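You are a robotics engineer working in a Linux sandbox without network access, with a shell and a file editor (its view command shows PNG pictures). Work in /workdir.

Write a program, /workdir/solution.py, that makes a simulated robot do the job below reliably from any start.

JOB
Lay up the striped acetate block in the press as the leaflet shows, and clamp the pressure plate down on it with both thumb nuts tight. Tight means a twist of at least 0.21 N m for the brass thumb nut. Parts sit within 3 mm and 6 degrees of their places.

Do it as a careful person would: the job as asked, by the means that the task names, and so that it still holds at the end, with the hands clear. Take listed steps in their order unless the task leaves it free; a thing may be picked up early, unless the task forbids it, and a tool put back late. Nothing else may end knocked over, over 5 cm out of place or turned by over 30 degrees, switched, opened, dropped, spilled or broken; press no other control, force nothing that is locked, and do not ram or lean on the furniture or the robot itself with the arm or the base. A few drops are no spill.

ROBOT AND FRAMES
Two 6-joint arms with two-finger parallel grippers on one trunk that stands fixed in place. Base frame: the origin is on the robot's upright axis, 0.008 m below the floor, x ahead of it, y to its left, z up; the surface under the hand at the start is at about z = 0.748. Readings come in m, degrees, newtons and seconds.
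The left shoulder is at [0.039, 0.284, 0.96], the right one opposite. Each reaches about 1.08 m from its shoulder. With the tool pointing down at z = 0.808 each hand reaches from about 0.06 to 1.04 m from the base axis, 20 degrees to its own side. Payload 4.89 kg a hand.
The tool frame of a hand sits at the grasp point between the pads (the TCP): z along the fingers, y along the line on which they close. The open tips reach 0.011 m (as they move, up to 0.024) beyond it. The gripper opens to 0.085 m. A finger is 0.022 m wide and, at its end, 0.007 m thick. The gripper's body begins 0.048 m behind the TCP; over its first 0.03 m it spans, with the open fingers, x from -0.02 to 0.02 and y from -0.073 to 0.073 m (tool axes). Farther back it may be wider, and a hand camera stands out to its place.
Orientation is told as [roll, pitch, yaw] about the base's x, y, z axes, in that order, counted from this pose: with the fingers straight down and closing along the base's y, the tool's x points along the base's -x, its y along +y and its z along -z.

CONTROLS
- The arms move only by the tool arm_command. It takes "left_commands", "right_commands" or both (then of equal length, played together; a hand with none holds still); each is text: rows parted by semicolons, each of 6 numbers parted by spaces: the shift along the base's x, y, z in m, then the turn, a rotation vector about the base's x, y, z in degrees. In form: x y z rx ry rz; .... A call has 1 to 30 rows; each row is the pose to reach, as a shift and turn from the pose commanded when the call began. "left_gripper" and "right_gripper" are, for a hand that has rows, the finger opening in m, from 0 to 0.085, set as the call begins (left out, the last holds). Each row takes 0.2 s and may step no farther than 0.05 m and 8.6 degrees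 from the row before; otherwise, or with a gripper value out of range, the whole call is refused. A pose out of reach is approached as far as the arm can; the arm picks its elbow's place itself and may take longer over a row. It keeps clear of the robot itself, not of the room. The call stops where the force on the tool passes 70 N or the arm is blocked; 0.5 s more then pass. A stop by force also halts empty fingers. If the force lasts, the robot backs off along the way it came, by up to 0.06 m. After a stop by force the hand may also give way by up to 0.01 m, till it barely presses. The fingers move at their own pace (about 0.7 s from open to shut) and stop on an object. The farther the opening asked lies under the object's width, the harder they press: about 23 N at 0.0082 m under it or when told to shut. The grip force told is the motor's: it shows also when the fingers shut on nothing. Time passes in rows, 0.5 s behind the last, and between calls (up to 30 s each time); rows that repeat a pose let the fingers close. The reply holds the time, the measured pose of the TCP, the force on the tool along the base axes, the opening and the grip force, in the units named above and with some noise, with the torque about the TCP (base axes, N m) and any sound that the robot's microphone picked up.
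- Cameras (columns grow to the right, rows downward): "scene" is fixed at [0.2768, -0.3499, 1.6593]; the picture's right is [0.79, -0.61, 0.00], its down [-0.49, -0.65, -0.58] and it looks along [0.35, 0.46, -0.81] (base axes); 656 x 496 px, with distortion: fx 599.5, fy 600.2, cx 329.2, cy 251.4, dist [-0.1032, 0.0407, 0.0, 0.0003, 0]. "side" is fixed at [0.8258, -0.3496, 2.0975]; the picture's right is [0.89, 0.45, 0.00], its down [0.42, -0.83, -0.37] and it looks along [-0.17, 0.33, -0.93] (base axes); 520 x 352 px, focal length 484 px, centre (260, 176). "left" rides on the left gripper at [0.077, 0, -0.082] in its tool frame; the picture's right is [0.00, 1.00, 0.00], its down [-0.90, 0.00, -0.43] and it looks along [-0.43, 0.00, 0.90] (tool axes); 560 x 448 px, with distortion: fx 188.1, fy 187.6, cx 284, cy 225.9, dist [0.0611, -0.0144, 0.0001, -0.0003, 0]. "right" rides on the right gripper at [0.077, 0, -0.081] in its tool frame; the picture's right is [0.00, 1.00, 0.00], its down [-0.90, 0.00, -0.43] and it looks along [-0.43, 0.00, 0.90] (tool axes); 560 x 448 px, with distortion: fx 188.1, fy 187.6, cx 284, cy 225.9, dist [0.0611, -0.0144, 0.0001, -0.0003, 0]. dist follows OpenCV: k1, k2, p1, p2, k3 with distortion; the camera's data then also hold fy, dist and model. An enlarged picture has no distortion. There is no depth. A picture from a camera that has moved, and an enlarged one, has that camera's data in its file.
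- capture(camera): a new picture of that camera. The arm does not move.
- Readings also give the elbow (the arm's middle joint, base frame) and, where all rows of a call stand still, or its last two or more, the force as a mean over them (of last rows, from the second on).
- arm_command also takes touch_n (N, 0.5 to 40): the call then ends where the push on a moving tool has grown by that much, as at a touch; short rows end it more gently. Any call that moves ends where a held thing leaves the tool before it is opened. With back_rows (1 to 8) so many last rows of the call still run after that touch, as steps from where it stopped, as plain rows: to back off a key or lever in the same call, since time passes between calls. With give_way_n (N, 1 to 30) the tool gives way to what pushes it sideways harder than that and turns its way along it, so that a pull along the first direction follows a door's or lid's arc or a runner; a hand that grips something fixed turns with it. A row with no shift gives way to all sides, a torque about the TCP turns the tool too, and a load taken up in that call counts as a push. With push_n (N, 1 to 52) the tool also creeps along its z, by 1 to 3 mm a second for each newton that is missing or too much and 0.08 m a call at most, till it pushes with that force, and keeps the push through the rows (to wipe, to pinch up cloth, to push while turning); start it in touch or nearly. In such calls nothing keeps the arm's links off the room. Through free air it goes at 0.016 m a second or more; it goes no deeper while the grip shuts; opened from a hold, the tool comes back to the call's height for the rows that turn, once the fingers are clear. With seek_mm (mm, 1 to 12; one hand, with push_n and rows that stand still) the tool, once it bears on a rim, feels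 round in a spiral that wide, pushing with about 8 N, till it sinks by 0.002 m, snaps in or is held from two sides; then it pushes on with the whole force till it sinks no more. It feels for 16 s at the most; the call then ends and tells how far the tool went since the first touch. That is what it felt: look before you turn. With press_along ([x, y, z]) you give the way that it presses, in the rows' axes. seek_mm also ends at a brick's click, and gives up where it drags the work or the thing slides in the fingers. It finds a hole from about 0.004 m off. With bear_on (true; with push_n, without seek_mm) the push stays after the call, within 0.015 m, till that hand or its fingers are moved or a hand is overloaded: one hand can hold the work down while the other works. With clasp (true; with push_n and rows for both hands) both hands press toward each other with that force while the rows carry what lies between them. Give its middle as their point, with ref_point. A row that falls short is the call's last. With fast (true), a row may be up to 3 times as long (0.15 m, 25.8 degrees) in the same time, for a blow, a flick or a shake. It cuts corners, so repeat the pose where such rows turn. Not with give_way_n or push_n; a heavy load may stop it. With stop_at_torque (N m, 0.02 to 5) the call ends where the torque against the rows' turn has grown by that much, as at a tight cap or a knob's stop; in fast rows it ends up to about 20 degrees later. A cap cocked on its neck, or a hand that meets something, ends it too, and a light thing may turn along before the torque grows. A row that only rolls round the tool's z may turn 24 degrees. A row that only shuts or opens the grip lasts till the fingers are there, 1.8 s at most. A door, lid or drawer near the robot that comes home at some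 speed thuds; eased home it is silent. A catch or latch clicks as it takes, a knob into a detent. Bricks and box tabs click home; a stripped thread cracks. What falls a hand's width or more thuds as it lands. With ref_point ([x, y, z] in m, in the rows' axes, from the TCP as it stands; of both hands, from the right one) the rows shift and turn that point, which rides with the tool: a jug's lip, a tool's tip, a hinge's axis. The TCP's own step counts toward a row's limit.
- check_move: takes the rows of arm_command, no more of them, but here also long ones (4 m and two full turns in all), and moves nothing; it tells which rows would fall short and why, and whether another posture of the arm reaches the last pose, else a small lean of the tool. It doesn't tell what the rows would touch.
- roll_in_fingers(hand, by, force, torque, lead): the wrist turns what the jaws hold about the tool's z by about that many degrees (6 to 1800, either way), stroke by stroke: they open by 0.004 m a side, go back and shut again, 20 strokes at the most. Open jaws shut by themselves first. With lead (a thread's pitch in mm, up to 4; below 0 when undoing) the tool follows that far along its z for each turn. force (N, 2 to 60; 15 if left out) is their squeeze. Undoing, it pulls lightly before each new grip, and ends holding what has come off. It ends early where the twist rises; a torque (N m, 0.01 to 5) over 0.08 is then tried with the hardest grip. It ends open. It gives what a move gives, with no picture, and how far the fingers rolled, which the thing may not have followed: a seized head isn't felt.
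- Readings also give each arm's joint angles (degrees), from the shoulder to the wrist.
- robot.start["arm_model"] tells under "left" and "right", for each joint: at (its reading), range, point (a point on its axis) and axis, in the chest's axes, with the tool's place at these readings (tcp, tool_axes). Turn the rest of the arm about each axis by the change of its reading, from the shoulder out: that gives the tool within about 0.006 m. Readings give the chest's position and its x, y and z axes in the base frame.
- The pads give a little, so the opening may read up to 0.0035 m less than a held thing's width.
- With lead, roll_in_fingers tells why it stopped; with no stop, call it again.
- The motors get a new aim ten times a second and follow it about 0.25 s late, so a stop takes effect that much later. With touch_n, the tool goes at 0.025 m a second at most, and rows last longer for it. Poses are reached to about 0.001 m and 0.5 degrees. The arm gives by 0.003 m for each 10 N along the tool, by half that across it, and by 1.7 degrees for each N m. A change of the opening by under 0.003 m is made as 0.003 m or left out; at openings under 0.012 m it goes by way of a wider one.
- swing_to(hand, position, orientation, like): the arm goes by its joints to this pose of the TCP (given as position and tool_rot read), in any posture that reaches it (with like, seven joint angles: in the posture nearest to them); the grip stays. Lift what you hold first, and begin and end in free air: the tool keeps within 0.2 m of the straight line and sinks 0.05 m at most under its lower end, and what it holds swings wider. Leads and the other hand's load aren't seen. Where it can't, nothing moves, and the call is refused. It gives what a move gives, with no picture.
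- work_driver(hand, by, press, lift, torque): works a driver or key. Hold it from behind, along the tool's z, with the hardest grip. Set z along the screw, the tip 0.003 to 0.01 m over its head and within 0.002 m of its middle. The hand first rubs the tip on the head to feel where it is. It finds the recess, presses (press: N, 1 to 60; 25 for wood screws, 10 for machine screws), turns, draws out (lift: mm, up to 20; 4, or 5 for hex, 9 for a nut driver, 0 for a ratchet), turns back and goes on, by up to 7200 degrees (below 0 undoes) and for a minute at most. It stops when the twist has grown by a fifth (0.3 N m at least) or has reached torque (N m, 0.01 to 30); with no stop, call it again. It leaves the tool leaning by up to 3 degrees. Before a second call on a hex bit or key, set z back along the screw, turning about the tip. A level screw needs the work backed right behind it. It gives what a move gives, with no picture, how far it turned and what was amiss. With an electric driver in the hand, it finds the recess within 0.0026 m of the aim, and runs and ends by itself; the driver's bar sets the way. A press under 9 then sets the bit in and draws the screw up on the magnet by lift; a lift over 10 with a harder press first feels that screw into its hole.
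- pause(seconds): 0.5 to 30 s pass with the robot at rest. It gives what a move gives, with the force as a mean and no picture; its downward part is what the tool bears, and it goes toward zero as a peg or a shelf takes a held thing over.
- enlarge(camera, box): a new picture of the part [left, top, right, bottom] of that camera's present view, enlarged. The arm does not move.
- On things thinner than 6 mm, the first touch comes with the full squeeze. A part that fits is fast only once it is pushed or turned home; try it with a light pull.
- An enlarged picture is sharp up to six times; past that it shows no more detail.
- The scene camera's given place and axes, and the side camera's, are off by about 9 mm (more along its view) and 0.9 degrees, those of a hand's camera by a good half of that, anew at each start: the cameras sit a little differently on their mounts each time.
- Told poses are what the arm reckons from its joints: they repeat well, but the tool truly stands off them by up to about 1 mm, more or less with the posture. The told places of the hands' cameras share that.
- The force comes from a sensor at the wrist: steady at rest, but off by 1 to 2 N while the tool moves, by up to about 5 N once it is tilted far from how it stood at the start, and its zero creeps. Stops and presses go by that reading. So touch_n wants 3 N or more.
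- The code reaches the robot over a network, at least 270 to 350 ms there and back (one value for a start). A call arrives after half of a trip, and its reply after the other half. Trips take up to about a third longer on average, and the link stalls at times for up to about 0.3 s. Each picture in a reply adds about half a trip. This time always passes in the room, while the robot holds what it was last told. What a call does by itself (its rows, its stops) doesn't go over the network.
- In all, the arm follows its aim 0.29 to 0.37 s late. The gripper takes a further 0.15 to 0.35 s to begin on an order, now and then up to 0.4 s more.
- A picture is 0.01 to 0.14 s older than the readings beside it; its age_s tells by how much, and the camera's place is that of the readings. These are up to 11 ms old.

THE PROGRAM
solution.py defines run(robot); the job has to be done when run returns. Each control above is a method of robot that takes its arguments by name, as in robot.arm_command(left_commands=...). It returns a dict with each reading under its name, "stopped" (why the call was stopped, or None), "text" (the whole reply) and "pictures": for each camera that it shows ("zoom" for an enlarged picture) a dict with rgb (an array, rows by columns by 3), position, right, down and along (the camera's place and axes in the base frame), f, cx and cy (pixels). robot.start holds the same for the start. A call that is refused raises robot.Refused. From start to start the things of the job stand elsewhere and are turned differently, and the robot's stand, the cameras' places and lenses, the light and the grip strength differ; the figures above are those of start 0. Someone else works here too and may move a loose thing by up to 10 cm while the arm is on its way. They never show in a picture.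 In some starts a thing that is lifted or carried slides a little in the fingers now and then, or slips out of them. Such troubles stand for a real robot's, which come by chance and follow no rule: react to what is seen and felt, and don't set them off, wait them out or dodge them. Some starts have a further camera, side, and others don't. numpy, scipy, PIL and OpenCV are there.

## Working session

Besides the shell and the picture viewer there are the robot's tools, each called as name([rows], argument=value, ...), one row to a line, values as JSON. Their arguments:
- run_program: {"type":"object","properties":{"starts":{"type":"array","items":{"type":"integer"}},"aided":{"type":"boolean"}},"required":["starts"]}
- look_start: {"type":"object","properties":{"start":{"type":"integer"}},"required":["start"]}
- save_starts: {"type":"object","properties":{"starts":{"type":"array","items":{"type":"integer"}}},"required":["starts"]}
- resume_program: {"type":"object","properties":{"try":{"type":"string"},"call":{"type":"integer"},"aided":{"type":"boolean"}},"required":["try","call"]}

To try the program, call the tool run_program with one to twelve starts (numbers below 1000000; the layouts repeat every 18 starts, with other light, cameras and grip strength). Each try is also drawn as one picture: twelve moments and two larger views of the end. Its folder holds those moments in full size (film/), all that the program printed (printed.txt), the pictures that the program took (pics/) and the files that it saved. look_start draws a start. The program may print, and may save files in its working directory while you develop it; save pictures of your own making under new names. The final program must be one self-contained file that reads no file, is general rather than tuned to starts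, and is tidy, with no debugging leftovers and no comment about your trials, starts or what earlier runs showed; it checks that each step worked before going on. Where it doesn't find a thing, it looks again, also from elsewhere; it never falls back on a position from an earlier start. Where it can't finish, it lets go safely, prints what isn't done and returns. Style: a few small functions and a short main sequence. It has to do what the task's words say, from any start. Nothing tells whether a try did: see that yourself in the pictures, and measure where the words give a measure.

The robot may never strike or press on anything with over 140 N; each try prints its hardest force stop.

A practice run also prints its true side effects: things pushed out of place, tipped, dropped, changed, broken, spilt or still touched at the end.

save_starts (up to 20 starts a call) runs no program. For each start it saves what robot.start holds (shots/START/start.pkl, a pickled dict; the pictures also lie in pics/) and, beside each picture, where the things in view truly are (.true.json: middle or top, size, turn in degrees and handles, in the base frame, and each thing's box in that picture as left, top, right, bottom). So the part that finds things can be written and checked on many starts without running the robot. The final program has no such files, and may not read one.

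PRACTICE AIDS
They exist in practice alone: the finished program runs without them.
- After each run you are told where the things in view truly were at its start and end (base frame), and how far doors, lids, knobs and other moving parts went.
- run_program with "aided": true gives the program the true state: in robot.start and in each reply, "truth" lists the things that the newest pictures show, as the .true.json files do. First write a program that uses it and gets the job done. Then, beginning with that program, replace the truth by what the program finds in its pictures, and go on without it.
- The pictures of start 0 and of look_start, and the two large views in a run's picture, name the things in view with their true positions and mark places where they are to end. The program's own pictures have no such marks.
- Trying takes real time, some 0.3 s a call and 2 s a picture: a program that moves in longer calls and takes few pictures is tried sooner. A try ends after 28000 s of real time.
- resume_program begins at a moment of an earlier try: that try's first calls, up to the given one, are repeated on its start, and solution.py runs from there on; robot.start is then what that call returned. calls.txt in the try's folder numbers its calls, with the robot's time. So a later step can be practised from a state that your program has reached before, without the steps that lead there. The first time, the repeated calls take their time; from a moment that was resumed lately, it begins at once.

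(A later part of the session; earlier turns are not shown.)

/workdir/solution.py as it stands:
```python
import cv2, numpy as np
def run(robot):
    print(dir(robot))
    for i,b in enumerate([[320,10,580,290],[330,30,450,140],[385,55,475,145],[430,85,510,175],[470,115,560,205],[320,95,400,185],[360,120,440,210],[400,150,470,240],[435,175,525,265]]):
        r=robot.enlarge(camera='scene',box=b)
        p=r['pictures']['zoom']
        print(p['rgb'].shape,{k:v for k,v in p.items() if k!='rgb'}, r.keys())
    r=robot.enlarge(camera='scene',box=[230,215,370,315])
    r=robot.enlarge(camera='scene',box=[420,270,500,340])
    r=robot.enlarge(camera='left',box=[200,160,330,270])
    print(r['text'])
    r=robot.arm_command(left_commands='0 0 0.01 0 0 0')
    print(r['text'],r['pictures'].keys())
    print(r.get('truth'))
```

run_program(starts=[0], aided=true)

```text
start 0: the program ran to its end; ended at 8 s after 13 calls; force stops 0; side effects: none; picture: runs/002_start0/film.png
truly, at the start (base frame, m): acetate press middle [0.618, 0.16, 0.775], turned 168.0 degrees; black acetate bar middle [0.623, -0.159, 0.762], turned -88.0 degrees; cream acetate bar middle [0.658, 0.456, 0.762], turned -117.0 degrees; brown acetate bar middle [0.703, -0.152, 0.762], turned -84.0 degrees; orange acetate bar middle [0.652, 0.492, 0.762], turned -88.0 degrees; teal acetate bar middle [0.569, 0.531, 0.762], turned -86.0 degrees; red acetate bar middle [0.606, -0.008, 0.762], turned -94.0 degrees; yellow acetate bar middle [0.583, 0.348, 0.762], turned -88.0 degrees; red acetate bar middle [0.572, 0.485, 0.762], turned -86.0 degrees; teal acetate bar middle [0.731, -0.009, 0.762], turned -152.0 degrees; orange acetate bar middle [0.7, 0.373, 0.762], turned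 177.0 degrees; brown acetate bar middle [0.701, 0.281, 0.757], turned -157.0 degrees; cream acetate bar middle [0.673, -0.051, 0.762], turned -177.0 degrees; black acetate bar middle [0.6, -0.061, 0.762], turned 68.0 degrees; pressure plate middle [0.74, 0.452, 0.767], turned -86.0 degrees; brass thumb nut middle [0.779, -0.046, 0.761], turned -86.0 degrees
truly, at the end (base frame, m): acetate press middle [0.618, 0.16, 0.775], turned 168.0 degrees; black acetate bar middle [0.623, -0.159, 0.762], turned -88.0 degrees; cream acetate bar middle [0.658, 0.456, 0.762], turned -117.0 degrees; brown acetate bar middle [0.703, -0.152, 0.762], turned -84.0 degrees; orange acetate bar middle [0.652, 0.492, 0.762], turned -88.0 degrees; teal acetate bar middle [0.569, 0.531, 0.762], turned -86.0 degrees; red acetate bar middle [0.606, -0.008, 0.762], turned -94.0 degrees; yellow acetate bar middle [0.583, 0.348, 0.762], turned -88.0 degrees; red acetate bar middle [0.572, 0.485, 0.762], turned -86.0 degrees; teal acetate bar middle [0.731, -0.009, 0.762], turned -152.0 degrees; orange acetate bar middle [0.7, 0.373, 0.762], turned 177.0 degrees; brown acetate bar middle [0.701, 0.281, 0.757], turned -157.0 degrees; cream acetate bar middle [0.673, -0.051, 0.762], turned -177.0 degrees; black acetate bar middle [0.6, -0.061, 0.762], turned 68.0 degrees; pressure plate middle [0.74, 0.452, 0.767], turned -86.0 degrees; brass thumb nut middle [0.779, -0.046, 0.761], turned -86.0 degrees
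0.0, -160.0]
chest position: [0.0, 0.0, 0.9599]
chest axes: [[1.0, 0.0, 0.0], [0.0, 1.0, 0.0], [0.0, 0.0, 1.0]] dict_keys([])
[{'name': 'acetate press', 'centre': [0.618, 0.16, 0.775], 'size': [0.226, 0.08, 0.054], 'yaw': 168.0, 'tilt': 0, 'foot_top_z': [0.748, 0.802]}, {'name': 'black acetate bar', 'centre': [0.623, -0.159, 0.762], 'size': [0.014, 0.05, 0.018], 'yaw': -88.0, 'tilt': 0, 'foot_top_z': [0.753, 0.771]}, {'name': 'cream acetate bar', 'centre': [0.658, 0.456, 0.762], 'size': [0.01, 0.05, 0.018], 'yaw': -117.0, 'tilt': 0, 'foot_top_z': [0.753, 0.771]}, {'name': 'brown acetate bar', 'centre': [0.703, -0.152, 0.762], 'size': [0.014, 0.05, 0.018], 'yaw': -84.0, 'tilt': 0, 'foot_top_z': [0.753, 0.771]}, {'name': 'orange acetate bar', 'centre': [0.652, 0.492, 0.762], 'size': [0.012, 0.05, 0.018], 'yaw': -88.0, 'tilt': 0, 'foot_top_z': [0.753, 0.771]}, {'name': 'teal acetate bar', 'centre': [0.569, 0.531, 0.762], 'size': [0.011, 0.05, 0.018], 'yaw': -86.0, 'tilt': 0, 'foot_top_z': [0.753, 0.771]}, {'name': 'red acetate bar', 'centre': [0.606, -0.008, 0.762], 'size': [0.012, 0.05, 0.018], 'yaw': -94.0, 'tilt': 0, 'foot_top_z': [0.753, 0.771]}, {'name': 'yellow acetate bar', 'centre': [0.583, 0.348, 0.762], 'size': [0.016, 0.05, 0.018], 'yaw': -88.0, 'tilt': 0, 'foot_top_z': [0.753, 0.771]}, {'name': 'red acetate bar', 'centre': [0.572, 0.485, 0.762], 'size': [0.012, 0.05, 0.018], 'yaw': -86.0, 'tilt': 0, 'foot_top_z': [0.753, 0.771]}, {'name': 'teal acetate bar', 'centre': [0.731, -0.009, 0.762], 'size': [0.011, 0.05, 0.018], 'yaw': -152.0, 'tilt': 0, 'foot_top_z': [0.753, 0.771]}, {'name': 'orange acetate bar', 'centre': [0.7, 0.373, 0.762], 'size': [0.012, 0.05, 0.018], 'yaw': 177.0, 'tilt': 0, 'foot_top_z': [0.753, 0.771]}, {'name': 'brown acetate bar', 'centre':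 [0.701, 0.281, 0.757], 'size': [0.014, 0.05, 0.018], 'yaw': -157.0, 'tilt': 0, 'foot_top_z': [0.748, 0.766]}, {'name': 'cream acetate bar', 'centre': [0.673, -0.051, 0.762], 'size': [0.01, 0.05, 0.018], 'yaw': -177.0, 'tilt': 0, 'foot_top_z': [0.753, 0.771]}, {'name': 'black acetate bar', 'centre': [0.6, -0.061, 0.762], 'size': [0.014, 0.05, 0.018], 'yaw': 68.0, 'tilt': 0, 'foot_top_z': [0.753, 0.771]}, {'name': 'pressure plate', 'centre': [0.74, 0.452, 0.767], 'size': [0.224, 0.04, 0.008], 'yaw': -86.0, 'tilt': 0, 'foot_top_z': [0.763, 0.771]}, {'name': 'brass thumb nut', 'centre': [0.779, -0.046, 0.761], 'size': [0.03, 0.03, 0.015], 'yaw': -86.0, 'tilt': 0, 'foot_top_z': [0.753, 0.768]}]
```

```bash
cd /workdir; ls runs/002_start0 runs/002_start0/pics; cat runs/002_start0/calls.txt; cut -c1-700 runs/002_start0/printed.txt | grep -v '^(' | head -60; sed -n 2p runs/002_start0/printed.txt
```

```text
runs/002_start0:
calls.txt
film
film.png
pics
printed.txt
solution.py

runs/002_start0/pics:
000_left.json
000_left.png
000_right.json
000_right.png
000_scene.json
000_scene.png
000_side.json
000_side.png
001_zoom.json
001_zoom.png
002_zoom.json
002_zoom.png
003_zoom.json
003_zoom.png
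004_zoom.json
004_zoom.png
005_zoom.json
005_zoom.png
006_zoom.json
006_zoom.png
007_zoom.json
007_zoom.png
008_zoom.json
008_zoom.png
009_zoom.json
009_zoom.png
010_zoom.json
010_zoom.png
012_zoom.json
012_zoom.png
013_zoom.json
013_zoom.png
1 0.2 s enlarge
2 0.8 s enlarge
3 1.4 s enlarge
4 2.0 s enlarge
5 2.5 s enlarge
6 3.1 s enlarge
7 3.7 s enlarge
8 4.3 s enlarge
9 4.8 s enlarge
10 5.4 s enlarge
11 5.9 s enlarge
12 6.5 s enlarge
13 7.9 s arm_command
['Refused', '__class__', '__copy__', '__deepcopy__', '__delattr__', '__dict__', '__dir__', '__doc__', '__eq__', '__firstlineno__', '__format__', '__ge__', '__getattr__', '__getattribute__', '__getstate__', '__gt__', '__hash__', '__init__', '__init_subclass__', '__le__', '__lt__', '__module__', '__ne__', '__new__', '__reduce__', '__reduce_ex__', '__repr__', '__setattr__', '__sizeof__', '__static_attributes__', '__str__', '__subclasshook__', '__weakref__', '_answer', '_n', 'start']
4.06 times; it has an f, cx and cy of its own
t: 7.9
left_position: [0.518, 0.2131, 1.087]
left_tool_rot: [0.0, 0.0, -0.1]
left_wrist_force: [0.1, 0.1, -0.1]
left_ft_torque: [0.0, 0.03, 0.0]
left_finger_gap: 0.0851
left_gripper_force: 0.1
left_joint angles: [8.8, -0.5, 0.0, 98.7, 98.2, 90.0, 8.8]
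left_elbow: [0.0551, 0.4138, 1.385]
right_position: [0.6619, -0.315, 0.9921]
right_tool_rot: [0.1, 0.2, -0.1]
right_wrist_force: [0.0, -0.1, 0.1]
right_ft_torque: [0.02, 0.0, 0.0]
right_finger_gap: 0.0851
right_gripper_force: 0.1
right_joint angles: [-2.8, 17.4, 0.0, 92.1, 109.3, 89.9, -2.7]
right_elbow: [0.1869, -0.419, 1.3661]
left joints allow a turn about the tool's z of: [180.0, -160.0]
chest position: [0.0, 0.0, 0.9599]
chest axes: [[1.0, 0.0, 0.0], [0.0, 1.0, 0.0], [0.0, 0.0, 1.0]] dict_keys([])
[{'name': 'acetate press', 'centre': [0.618, 0.16, 0.775], 'size': [0.226, 0.08, 0.054], 'yaw': 168.0, 'tilt': 0, 'foot_top_z': [0.748, 0.802]}, {'name': 'black acetate bar', 'centre': [0.623, -0.159, 0.762], 'size': [0.014, 0.05, 0.018], 'yaw': -88.0, 'tilt': 0, 'foot_top_z': [0.753, 0.771]}, {'name': 'cream acetate bar', 'centre': [0.658, 0.456, 0.762], 'size': [0.01, 0.05, 0.018], 'yaw': -117.0, 'tilt': 0, 'foot_top_z': [0.753, 0.771]}, {'name': 'brown acetate bar', 'centre': [0.703, -0.152, 0.762], 'size': [0.014, 0.05, 0.018], 'yaw': -84.0, 'tilt': 0, 'foot_top_z': [0.753, 0.771]}, {'name': 'orange acetate bar', 'centre': [0.652, 0.492, 0.762], 'size': [0.012, 0.05, 0.018], 'yaw': -88.0
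(502, 656, 3) {'position': array([ 0.2768, -0.3499,  1.6593]), 'right': array([ 0.7947, -0.607 ,  0.    ]), 'down': array([-0.4943, -0.6471, -0.5804]), 'along': array([ 0.3523,  0.4612, -0.8143]), 'f': 1043.4, 'cx': 110.8, 'cy': 433.2, 'age_s': 0.138} dict_keys(['stopped', 'text', '1.74 times; it has an f, cx and cy of its own', 'truth', 'pictures'])
```

```bash
cd /workdir; cat > dev/mont.py <<'E'
import cv2,sys,numpy as np
def mont(out,files,cols,w=None,h=None):
    ims=[cv2.imread(f) if isinstance(f,str) else f for f in files]
    if w: ims=[cv2.resize(i,(w,int(round(w*i.shape[0]/i.shape[1]))),interpolation=cv2.INTER_AREA if w<i.shape[1] else cv2.INTER_CUBIC) for i in ims]
    H=max(i.shape[0] for i in ims);W=max(i.shape[1] for i in ims)
    rows=(len(ims)+cols-1)//cols
    o=np.zeros((rows*H,cols*W,3),np.uint8)
    for k,i in enumerate(ims):
        o[k//cols*H:k//cols*H+i.shape[0],k%cols*W:k%cols*W+i.shape[1]]=i
    cv2.imwrite(out,o)
if __name__=='__main__':
    mont(sys.argv[1],sys.argv[4:],int(sys.argv[2]),int(sys.argv[3]) or None)
E
P=runs/002_start0/pics; python3 dev/mont.py v/a.png 3 0 $P/003_zoom.png $P/004_zoom.png $P/005_zoom.png $P/006_zoom.png $P/007_zoom.png $P/008_zoom.png;  python3 dev/mont.py v/b.png 3 0 $P/002_zoom.png $P/009_zoom.png $P/010_zoom.png $P/012_zoom.png $P/013_zoom.png $P/001_zoom.png
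```

```text
(no output)
```

View /workdir/v/a.png

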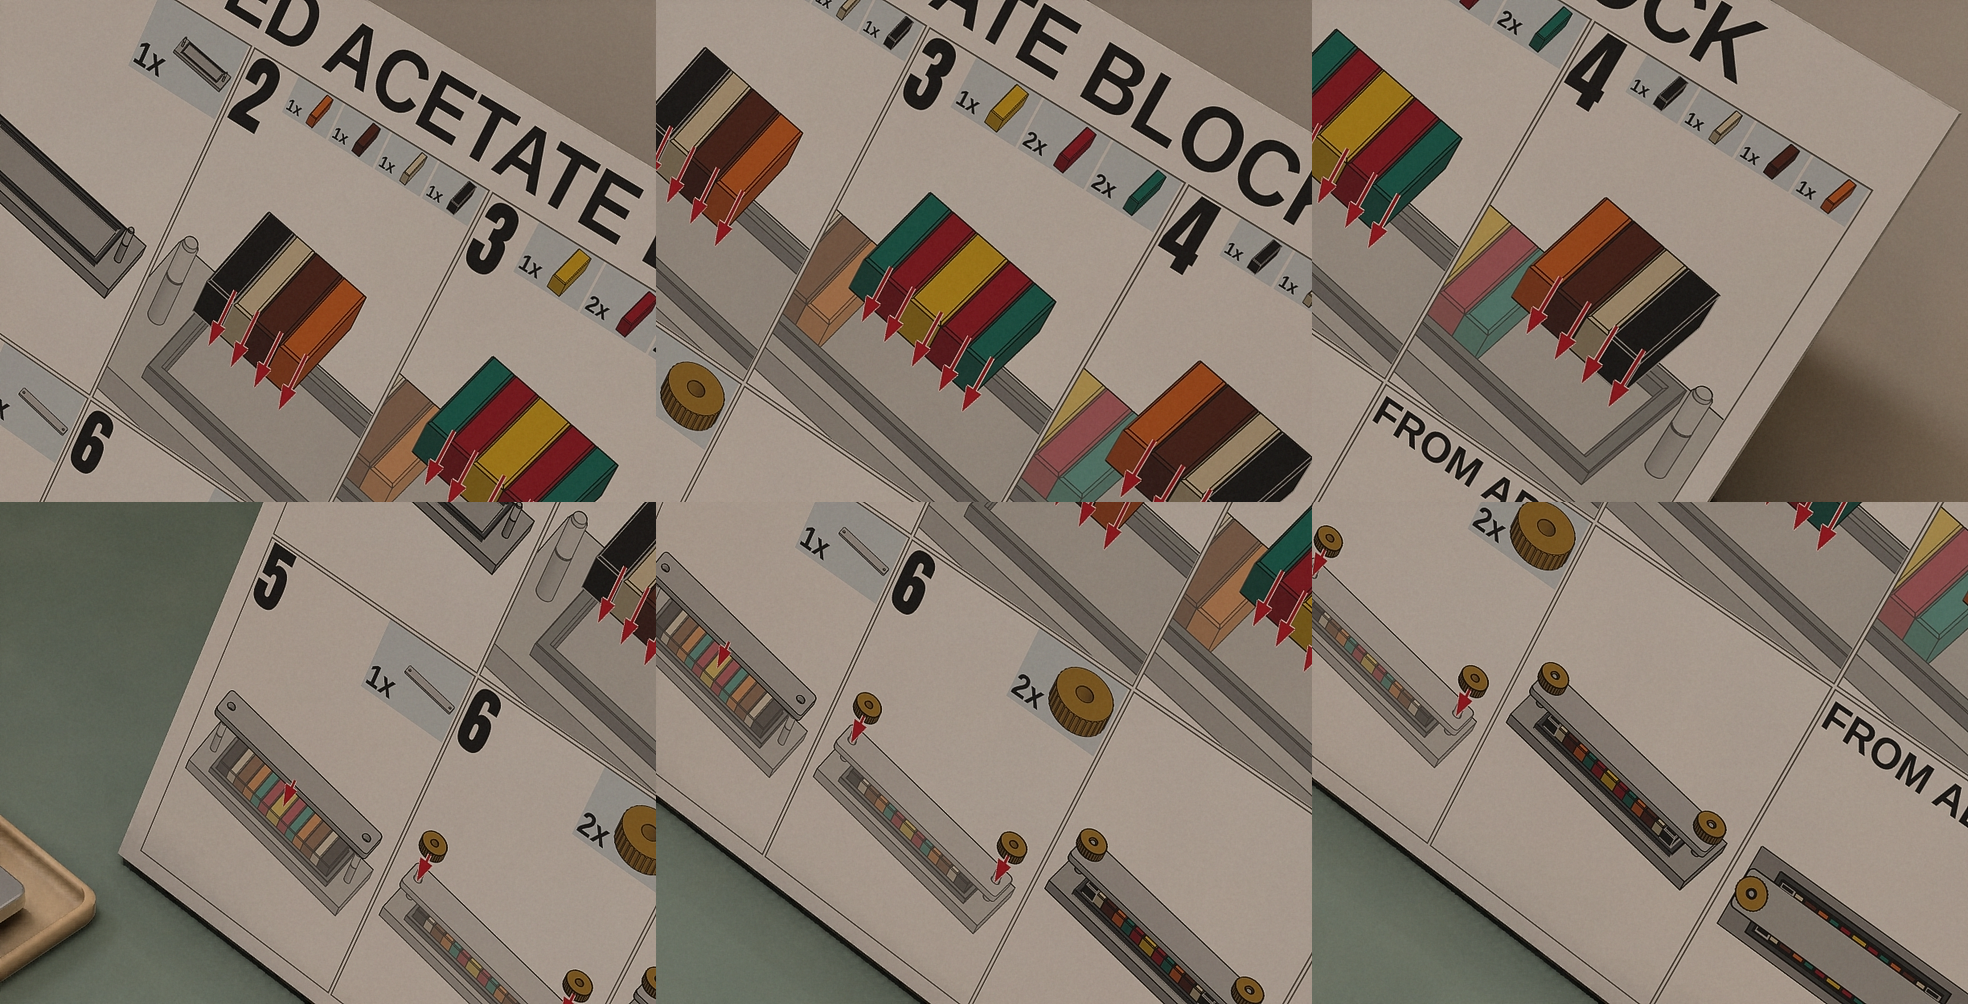

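View /workdir/v/b.png

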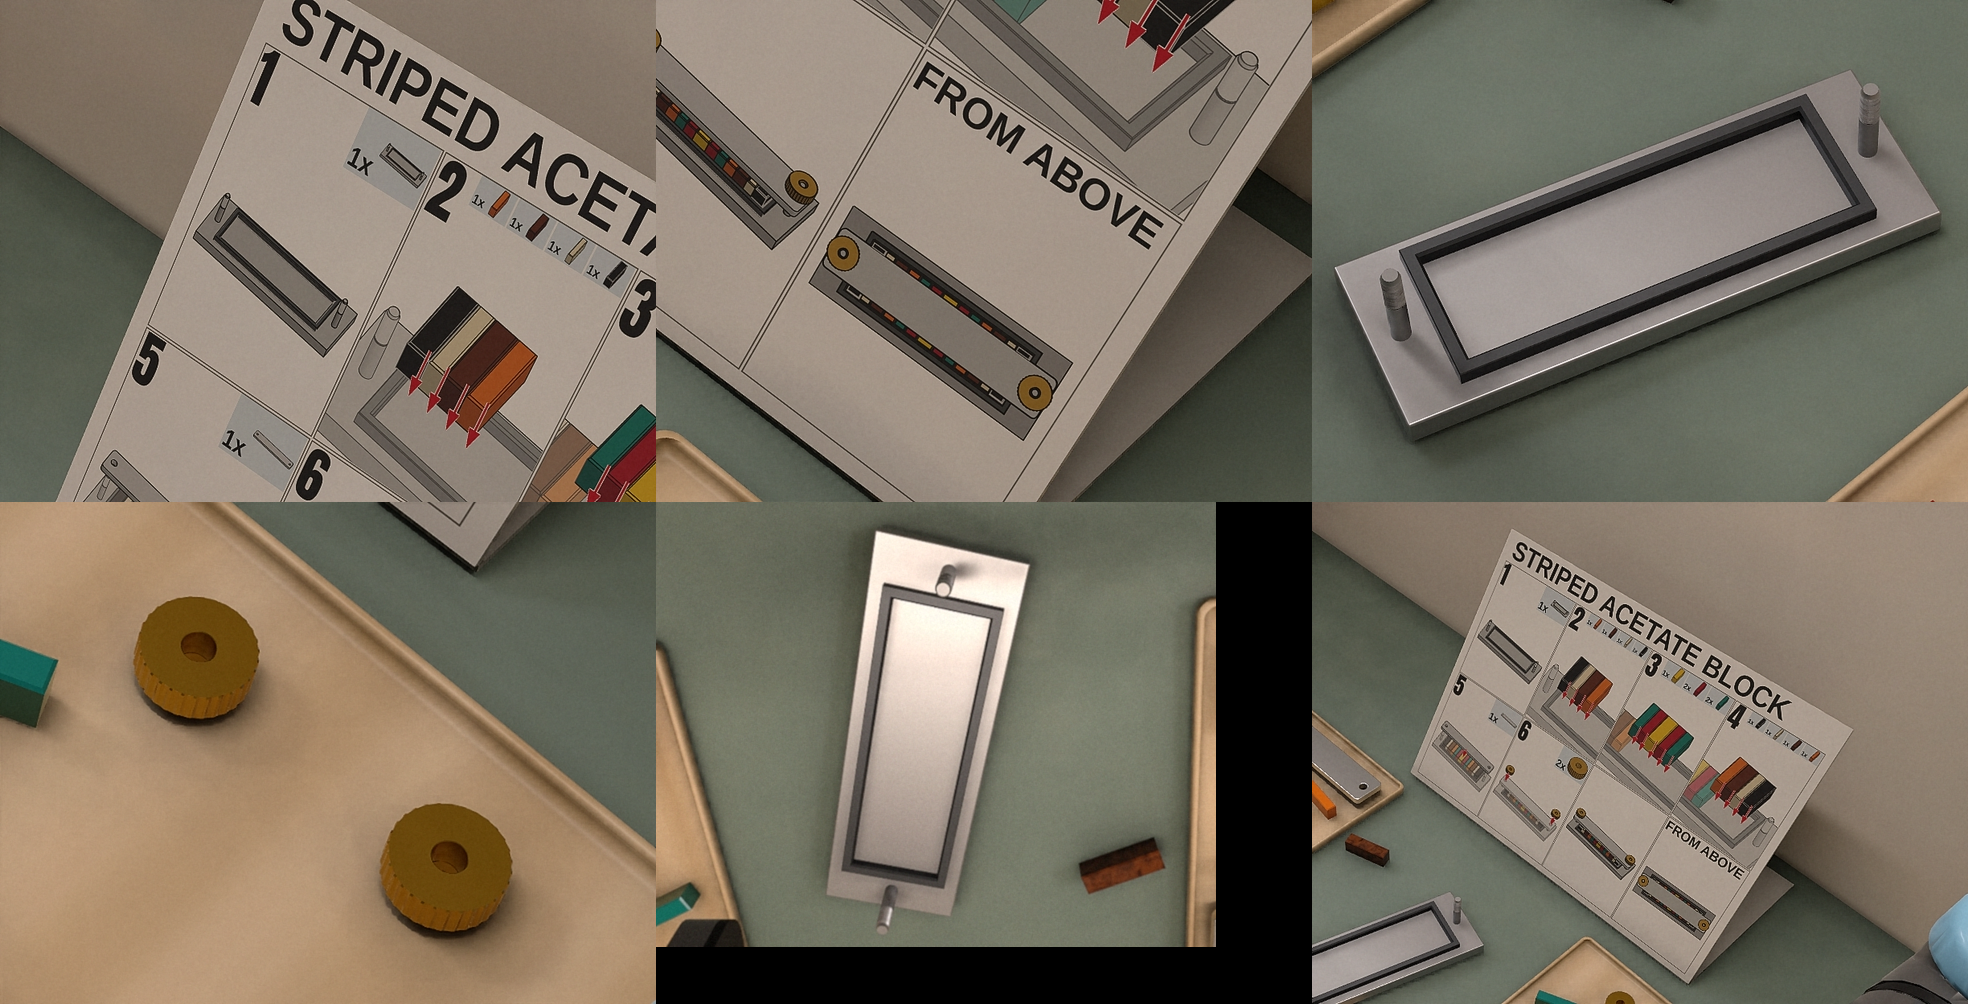

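```bash
cd /workdir; cat > dev/t2.py <<'E'
import json,glob,pickle,sys,numpy as np,cv2
def things(i):
    th={}
    for f in glob.glob(f'shots/{i}/pics/*.true.json'):
        for t in json.load(open(f))['things']:
            th[(t['name'],tuple(t['centre']))]=t
    return list(th.values())
def poly(c,sx,sy,yaw):
    a=np.radians(yaw);R=np.array([[np.cos(a),-np.sin(a)],[np.sin(a),np.cos(a)]])
    return np.array(c[:2])+np.array([[-1,-1],[1,-1],[1,1],[-1,1]])*[sx/2,sy/2]@R.T
def dist(p,q):
    def d(p,q):
        s=np.concatenate([np.linspace(p[i],p[(i+1)%4],30) for i in range(4)])
        return min(-cv2.pointPolygonTest((q*1000).astype(np.float32),tuple(map(float,x*1000)),True) for x in s)
    return min(d(p,q),d(q,p))
if __name__=='__main__':
  L=np.array([.06,.42]);R=np.array([.06,-.42])
  f=lambda p:'%.3f/%.3f'%(np.linalg.norm(p[:2]-L),np.linalg.norm(p[:2]-R))
  for i in range(18):
    T=things(i)
    pr=[t for t in T if t['name']=='acetate press'][0]; a=np.radians(pr['yaw']);u=np.array([np.cos(a),np.sin(a)])
    c=np.array(pr['centre'][:2])
    pl=[t for t in T if 'plate' in t['name']][0]; nu=[t for t in T if 'nut' in t['name']][0]
    cl=[]
    for b in T:
        if 'bar' not in b['name']: continue
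        a=np.radians(b['yaw']);ux=np.array([np.cos(a),np.sin(a)])
        best=[]
        for s in (-1,1):
            P=poly(np.array(b['centre'][:2])+s*ux*(0.0125-b['size'][0]/2),.022,.058+.016,b['yaw'])
            best.append(min(dist(P,poly(o['centre'],*o['size'][:2],o['yaw'])) for o in T if o is not b))
        cl.append((round(max(best)),round(min(best))))
    print(i,'studs',f(c+.1*u),f(c-.1*u),'plate',f(np.array(pl['centre'])),'nut',f(np.array(nu['centre'])),sorted(cl)[:3], sorted(set(round(t['foot_top_z'][0]-pr['foot_top_z'][0],3) for t in T)))
E
python3 dev/t2.py
```

```text
0 studs 0.519/0.757 0.713/0.862 plate 0.681/1.106 nut 0.857/0.810 [(9, -4), (12, -1), (15, 2)] [0.0, 0.005, 0.015]
1 studs 0.752/0.796 0.876/0.994 plate 0.822/1.139 nut 0.996/0.893 [(0, 0), (13, 0), (13, 8)] [0.0, 0.005, 0.015]
2 studs 0.861/0.885 0.781/0.685 plate 0.799/0.996 nut 1.014/0.730 [(12, 6), (16, 15), (17, 17)] [0.0, 0.005, 0.015]
3 studs 0.797/0.840 0.603/0.806 plate 0.702/1.070 nut 0.877/0.755 [(6, 3), (7, 4), (7, 6)] [0.0, 0.005, 0.015]
4 studs 0.950/0.889 0.755/0.756 plate 0.918/1.084 nut 1.103/0.852 [(8, 8), (9, 7), (13, 4)] [0.0, 0.005, 0.015]
5 studs 0.823/0.879 0.726/0.978 plate 0.807/1.172 nut 0.998/0.939 [(6, -1), (6, 4), (16, 9)] [0.0, 0.005, 0.015]
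6 studs 0.743/0.937 0.914/0.945 plate 0.821/1.146 nut 1.001/0.885 [(12, -1), (13, 8), (14, 13)] [0.0, 0.005, 0.015]
7 studs 0.763/0.727 0.668/0.854 plate 0.748/1.046 nut 0.935/0.759 [(14, 9), (17, 16), (18, 10)] [0.0, 0.005, 0.015]
8 studs 0.595/0.725 0.794/0.806 plate 0.703/1.019 nut 0.924/0.747 [(9, -1), (14, 1), (15, 1)] [0.0, 0.005, 0.015]
9 studs 0.879/1.073 0.717/0.885 plate 0.805/1.198 nut 0.967/0.951 [(1, 1), (3, 2), (9, 6)] [0.0, 0.005, 0.015]
10 studs 0.746/0.832 0.636/0.640 plate 0.757/1.041 nut 0.935/0.735 [(7, 5), (14, 1), (15, 2)] [0.0, 0.005, 0.015]
11 studs 0.655/0.741 0.657/0.927 plate 0.734/1.135 nut 0.901/0.846 [(12, 4), (17, 17), (17, 17)] [0.0, 0.005, 0.015]
12 studs 0.859/1.014 0.686/0.838 plate 0.851/1.182 nut 1.022/0.933 [(13, 11), (17, 17), (17, 17)] [0.0, 0.005, 0.015]
13 studs 0.877/0.976 0.679/0.892 plate 0.869/1.203 nut 1.014/0.939 [(13, 5), (18, 6), (18, 11)] [0.0, 0.005, 0.015]
14 studs 0.634/0.722 0.831/0.827 plate 0.740/1.044 nut 0.920/0.742 [(10, 6), (15, 2), (16, 16)] [0.0, 0.005, 0.015]
15 studs 0.739/0.831 0.851/1.031 plate 0.815/1.173 nut 1.000/0.938 [(5, 5), (6, 6), (10, 5)] [0.0, 0.005, 0.015]
16 studs 0.774/0.954 0.577/0.837 plate 0.699/1.092 nut 0.880/0.794 [(11, 9), (15, 14), (17, 9)] [0.0, 0.005, 0.015]
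17 studs 0.691/0.780 0.881/0.925 plate 0.831/1.144 nut 0.995/0.877 [(16, 13), (18, 17), (18, 17)] [0.0, 0.005, 0.015]
```

save_starts(starts=[18,19,22,27,1000,54321])

```text
shots/18: start.pkl, pics/000_scene.true.json, pics/000_right.true.json, pics/000_left.true.json, pics/000_side.true.json
shots/19: start.pkl, pics/000_scene.true.json, pics/000_right.true.json, pics/000_left.true.json, pics/000_side.true.json
shots/22: start.pkl, pics/000_scene.true.json, pics/000_right.true.json, pics/000_left.true.json, pics/000_side.true.json
shots/27: start.pkl, pics/000_scene.true.json, pics/000_right.true.json, pics/000_left.true.json, pics/000_side.true.json
shots/1000: start.pkl, pics/000_scene.true.json, pics/000_right.true.json, pics/000_left.true.json, pics/000_side.true.json
shots/54321: start.pkl, pics/000_scene.true.json, pics/000_right.true.json, pics/000_left.true.json, pics/000_side.true.json
```

View /workdir/runs/002_start0/film.png

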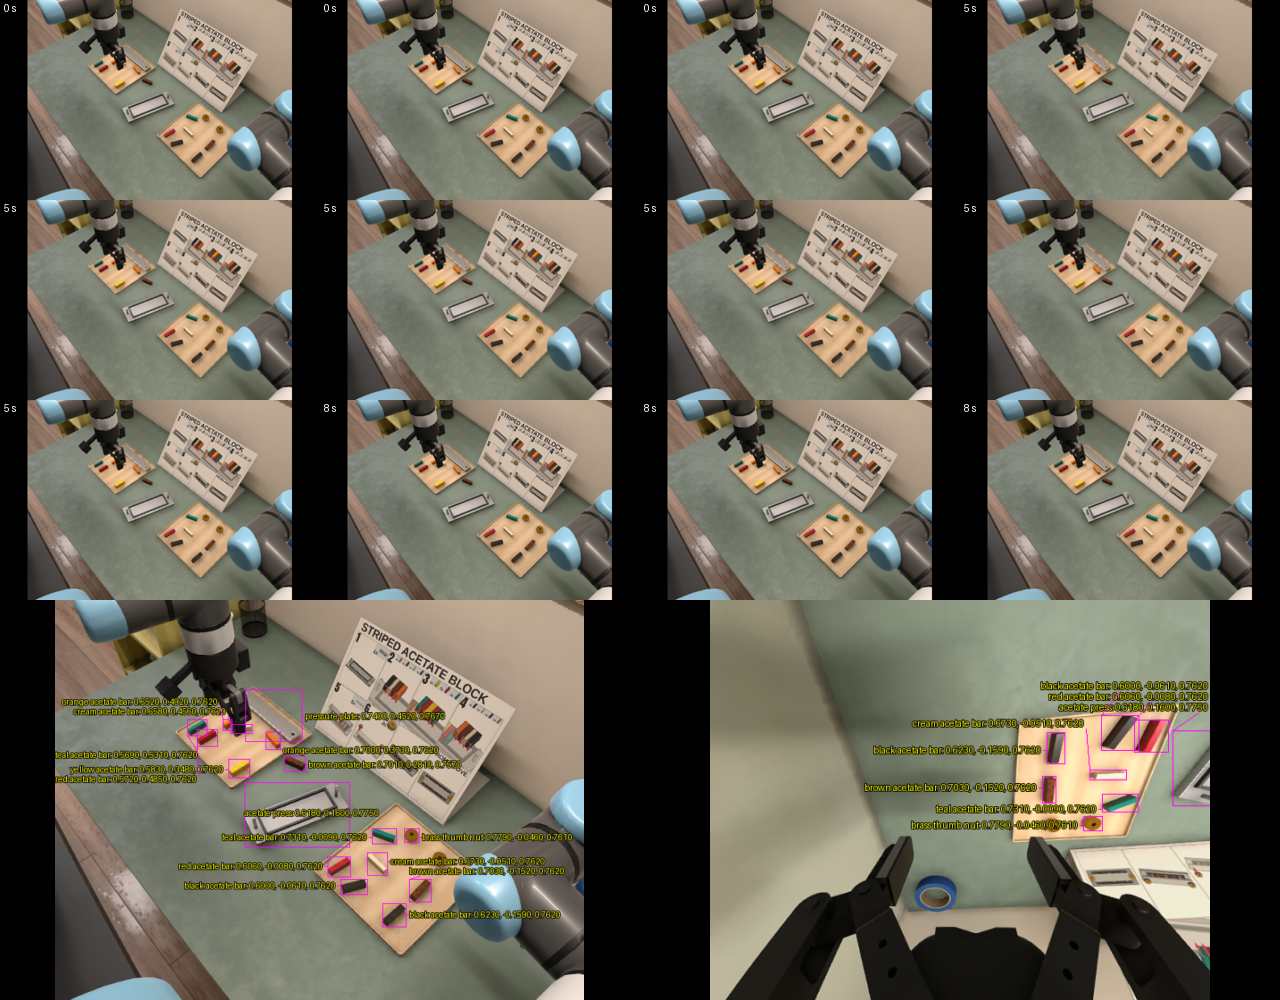

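```bash
cd /workdir; cat > dev/t3.py <<'E'
import sys; sys.path.insert(0,'dev')
from t2 import *
from mont import mont
for i in (0,18,1,19,4,22,9,27,10,1000,15,54321):
    T=things(i); d=pickle.load(open(f'shots/{i}/start.pkl','rb'))
    print(i,[(t['centre'],t['yaw']) for t in T if t['name'] in('acetate press','yellow acetate bar')],d['left_position'],d['pictures']['scene']['position'],[d['pictures']['left'][k] for k in ('f','fy','cx','cy','dist')],list(d['pictures']))
mont('v/a.png',[cv2.imread(f'shots/{i}/pics/000_left.png')[60:360] for i in (18,19,22,27,1000,54321,5,6,11)],3)
E
python3 dev/t3.py
```

```text
0 [([0.618, 0.16, 0.775], 168.0), ([0.583, 0.348, 0.762], -88.0)] [0.5184, 0.2128, 1.0767] [ 0.2768 -0.3499  1.6593] [188.1, 187.6, 284.0, 225.9, array([ 0.0611, -0.0144,  0.0001, -0.0003,  0.    ])] ['scene', 'right', 'left', 'side']
18 [([0.618, 0.16, 0.775], 168.0), ([0.583, 0.348, 0.762], -88.0)] [0.6194, 0.2698, 1.0206] [ 0.9403 -0.2155  1.626 ] [188.1, 187.6, 284.0, 225.9, array([ 0.0611, -0.0144,  0.0001, -0.0003,  0.    ])] ['scene', 'right', 'left', 'side']
1 [([0.798, 0.086, 0.769], -153.0), ([0.714, 0.28, 0.756], -93.0)] [0.5369, 0.1601, 1.061] [0.4018 0.6597 1.5098] [188.1, 187.6, 284.0, 225.9, array([ 0.0611, -0.0144,  0.0001, -0.0003,  0.    ])] ['scene', 'right', 'left', 'side']
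19 [([0.798, 0.087, 0.769], -153.0), ([0.714, 0.28, 0.756], -93.0)] [0.5259, 0.193, 0.9987] [0.4833 0.7681 1.4388] [188.1, 187.6, 284.0, 225.9, array([ 0.0611, -0.0144,  0.0001, -0.0003,  0.    ])] ['scene', 'right', 'left', 'side']
4 [([0.782, -0.033, 0.776], -20.0), ([0.79, 0.164, 0.763], 126.0)] [0.5498, 0.1082, 1.0774] [0.6304 0.5816 1.5182] [188.1, 187.6, 284.0, 225.9, array([ 0.0611, -0.0144,  0.0001, -0.0003,  0.    ])] ['scene', 'right', 'left', 'side']
22 [([0.782, -0.033, 0.776], -20.0), ([0.79, 0.164, 0.763], 126.0)] [0.5552, 0.076, 1.0479] [0.4881 0.6379 1.4316] [188.1, 187.6, 284.0, 225.9, array([ 0.0611, -0.0144,  0.0001, -0.0003,  0.    ])] ['scene', 'right', 'left', 'side']
9 [([0.823, 0.193, 0.765], 19.0), ([0.789, 0.361, 0.752], 125.0)] [0.5906, 0.3218, 1.0605] [ 0.4722 -0.3093  1.6617] [188.1, 187.6, 284.0, 225.9, array([ 0.0611, -0.0144,  0.0001, -0.0003,  0.    ])] ['scene', 'right', 'left', 'side']
27 [([0.823, 0.193, 0.765], 19.0), ([0.789, 0.361, 0.752], 125.0)] [0.6887, 0.3857, 1.0625] [ 0.4966 -0.3061  1.5982] [188.1, 187.6, 284.0, 225.9, array([ 0.0611, -0.0144,  0.0001, -0.0003,  0.    ])] ['scene', 'right', 'left', 'side']
10 [([0.632, 0.042, 0.764], 23.0), ([0.688, 0.221, 0.751], -36.0)] [0.5528, 0.0925, 1.0233] [ 0.2351 -0.3955  1.6056] [188.1, 187.6, 284.0, 225.9, array([ 0.0611, -0.0144,  0.0001, -0.0003,  0.    ])] ['scene', 'right', 'left', 'side']
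1000 [([0.632, 0.042, 0.764], 23.0), ([0.688, 0.221, 0.751], -36.0)] [0.5791, 0.1438, 1.0575] [0.1394 0.6133 1.448 ] [188.1, 187.6, 284.0, 225.9, array([ 0.0611, -0.0144,  0.0001, -0.0003,  0.    ])] ['scene', 'right', 'left', 'side']
15 [([0.801, 0.144, 0.757], -145.0), ([0.754, 0.312, 0.744], 1.0)] [0.6, 0.2196, 1.06] [0.1638 0.6233 1.4017] [188.1, 187.6, 284.0, 225.9, array([ 0.0611, -0.0144,  0.0001, -0.0003,  0.    ])] ['scene', 'right', 'left', 'side']
54321 [([0.801, 0.144, 0.757], -145.0), ([0.754, 0.312, 0.744], 1.0)] [0.536, 0.1651, 1.05] [0.3634 0.7937 1.886 ] [188.1, 187.6, 284.0, 225.9, array([ 0.0611, -0.0144,  0.0001, -0.0003,  0.    ])] ['scene', 'right', 'left', 'side']
```

View /workdir/v/a.png

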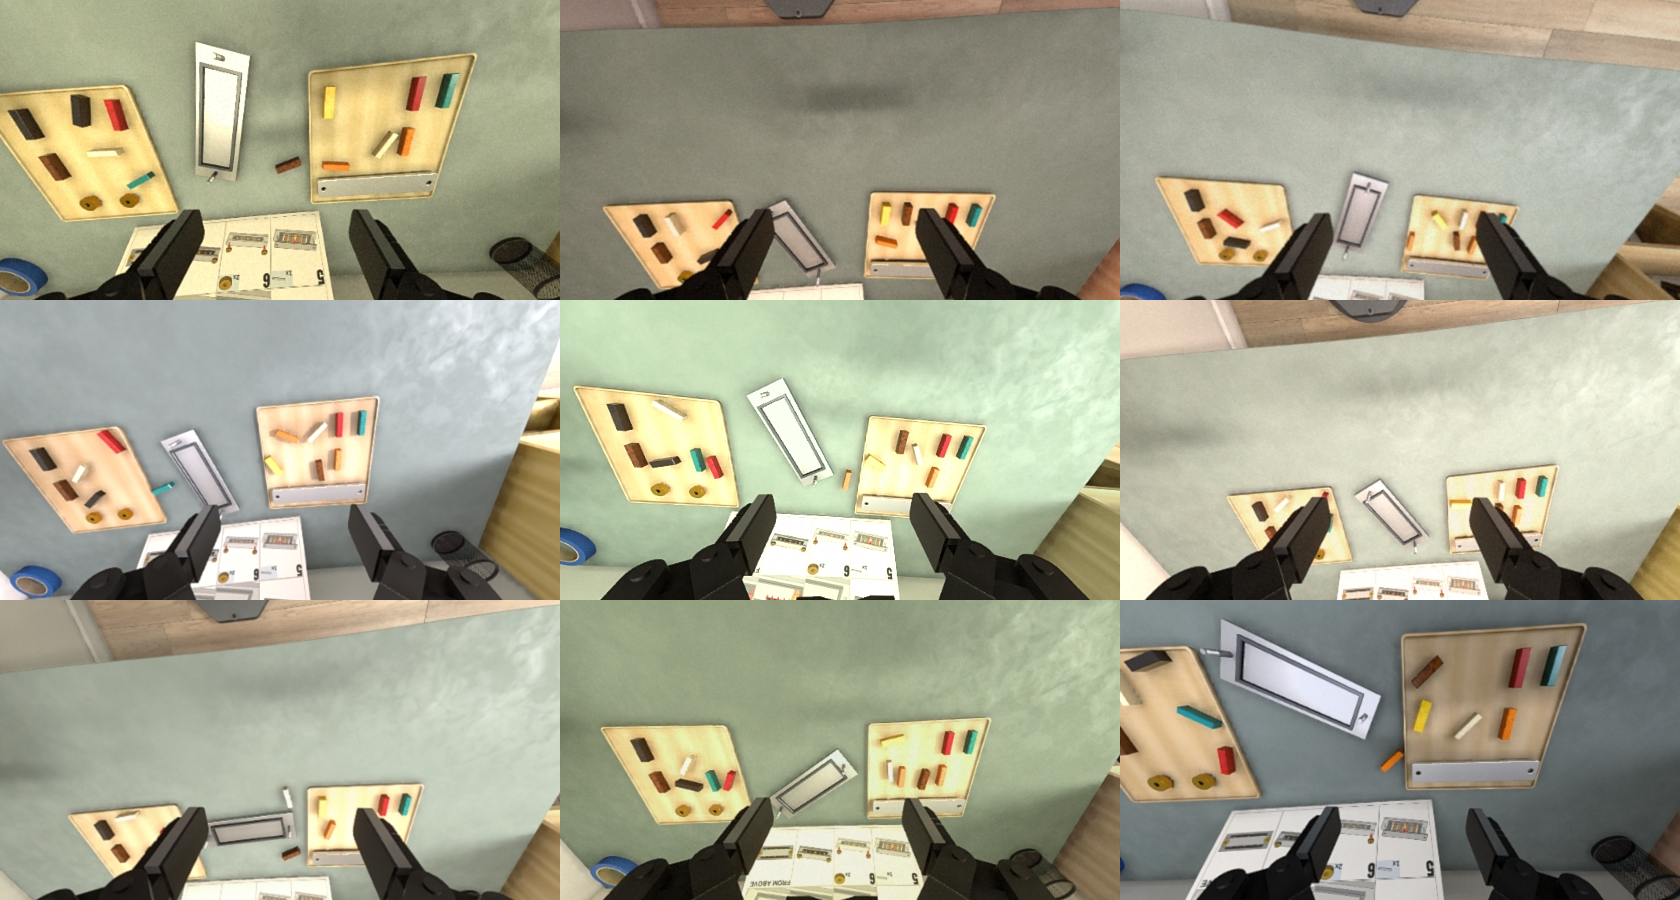

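```bash
cd /workdir; cat > dev/lib0.py <<'E'
import cv2, numpy as np, pickle
from scipy.spatial.transform import Rotation as Rot
np.set_printoptions(precision=4,suppress=True,linewidth=200)
R0=np.diag([-1.,1,-1])
def rot(p): return Rot.from_euler('xyz',p[3:],degrees=True)
LOG=[]
class Arm:
    def __init__(s,robot,name):
        s.r,s.n=robot,name; s.take(robot.start)
    def take(s,rep):
        s.rep=rep; s.pose=np.r_[rep[s.n+'_position'],rep[s.n+'_tool_rot']]; s.gap=rep[s.n+'_finger_gap']; s.force=np.array(rep[s.n+'_wrist_force']); return rep
    def go(s,*ways,grip=None,step=.045,say=None,**kw):
        path=[];a=s.pose
        for b in ways:
            b=np.array(b,float)
            n=int(np.ceil(max(np.linalg.norm(b[:3]-a[:3])/step,np.linalg.norm(b[3:]-a[3:])/7.5,1e-9)))
            path+=list(np.linspace(a,b,n+1)[1:]);a=b
        while path:
            part,path=path[:22],path[22:]
            rows=';'.join(' '.join('%.5f'%v for v in np.r_[p[:3]-s.pose[:3],(rot(p)*rot(s.pose).inv()).as_rotvec(degrees=True)]) for p in part)
            args={s.n+'_commands':rows,**kw}
            if grip is not None: args[s.n+'_gripper']=grip
            rep=s.take(s.r.arm_command(**args))
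            if rep['stopped']: break
        if say or rep['stopped']: print(say,'t',rep['t'],'pose',s.pose,'err',np.round((s.pose-a)*[1e3,1e3,1e3,1,1,1],1),'F',s.force,'gap',s.gap,rep[s.n+'_gripper_force'],rep['stopped'],extra(rep))
        return rep
    def grip(s,g,say=None): return s.go(s.pose,grip=g,say=say)
    def shot(s,tag,box=None):
        r=s.r.capture(camera=s.n) if box is None else s.r.enlarge(camera=s.n,box=[int(v) for v in box])
        p=list(r['pictures'].values())[0]
        LOG.append(dict(tag=tag,hand=s.n,pose=s.pose.copy(),gap=s.gap,pic=p,truth=r.get('truth'),box=box))
        pickle.dump(LOG,open('log.pkl','wb'))
        return p
    def zoom(s,tag,pt,z=3):
        R=rot(s.pose).as_matrix()@R0
        q=R.T@(np.array(pt)-s.pose[:3])-[.077,0,-.082]
        q=np.array([[0,1,0],[-.903,0,-.43],[-.43,0,.903]])@q
        x=q[:2]/q[2];r2=x@x;x=x*(1+.0611*r2-.0144*r2*r2)*188+[284,226]
        w=np.array([280,224])/z
        x=np.clip(x,w,[560,448]-w)
        return s.shot(tag,np.r_[x-w,x+w])
def extra(rep):
    return [l for l in rep['text'].split('\n') if not l.startswith(('left_','right_','chest','t:','left joints','right joints'))]
def find(rep,name): return [t for t in rep['truth'] if name in t['name']]
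def wrap(a,p=180): return (a+p/2)%p-p/2
def ax(y): return np.array([np.cos(np.radians(y)),np.sin(np.radians(y)),0])
E
cat > dev/e1.py <<'E'
def run(robot):
    L,R=Arm(robot,'left'),Arm(robot,'right')
    S=robot.start
    for x in (.85,.88,.9,.92,.95):
        r=robot.check_move(right_commands='%f %f %f 0 0 20'%tuple(np.array([x,-.1,.78])-R.pose[:3]))
        print(x,np.hypot(x-.06,.32),{k:v for k,v in r.items() if k!='truth'})
    pr=find(S,'acetate press')[0];c=np.array(pr['centre']);z0=pr['foot_top_z'][0];y=wrap(pr['yaw']);c[2]=z0
    for g in (.085,.056,.040,.030,.014):
        L.go([.5,.33,z0+.035,0,0,0],grip=g,say='above'); L.grip(g)
        L.go([.5,.33,z0,0,0,0],touch_n=4,step=.002,say='touch')
        r=L.take(robot.pause(seconds=1)); print(L.pose,L.force,extra(r))
        L.go([.5,.33,z0+.035,0,0,0])
    L.go(np.r_[.5,.33,z0+.12,0,0,0],grip=.085)
    for yy,pitch,back,h in ((0,0,0.02,.13),(90,0,0.02,.12),(-90,0,0.02,.12),(150,0,0.02,.13),(0,25,-.03,.13),(90,-20,0.06,.1),(90,25,-.03,.1)):
        L.go(np.r_[c+ax(y+yy)*-back*0+ax(y+yy)*(0.0 if pitch==0 else -back)+[0,0,h],0,pitch,y+yy],say='view')
        L.shot('press')
        L.zoom('press',c+[0,0,.012],2)
        for s in (-1,1): L.zoom('pressend',c+s*.09*ax(y)+[0,0,.025],5)
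    pl=find(S,'plate')[0];c=np.array(pl['centre'])
    L.go(np.r_[L.pose[:2],z0+.15,0,0,0],np.r_[c+[0,0,.1],0,0,4],say='plate')
    L.shot('plate');L.zoom('plate',c,2);L.zoom('plate',c+.1*ax(pl['yaw']),5);L.zoom('plate',c-.1*ax(pl['yaw']),5)
    L.go(np.r_[c+[-.1,0,.06],0,-25,4],say='plate')
    L.shot('plate');L.zoom('plate',c,2)
E
cat dev/lib0.py dev/e1.py > solution.py
```

```text
(no output)
```

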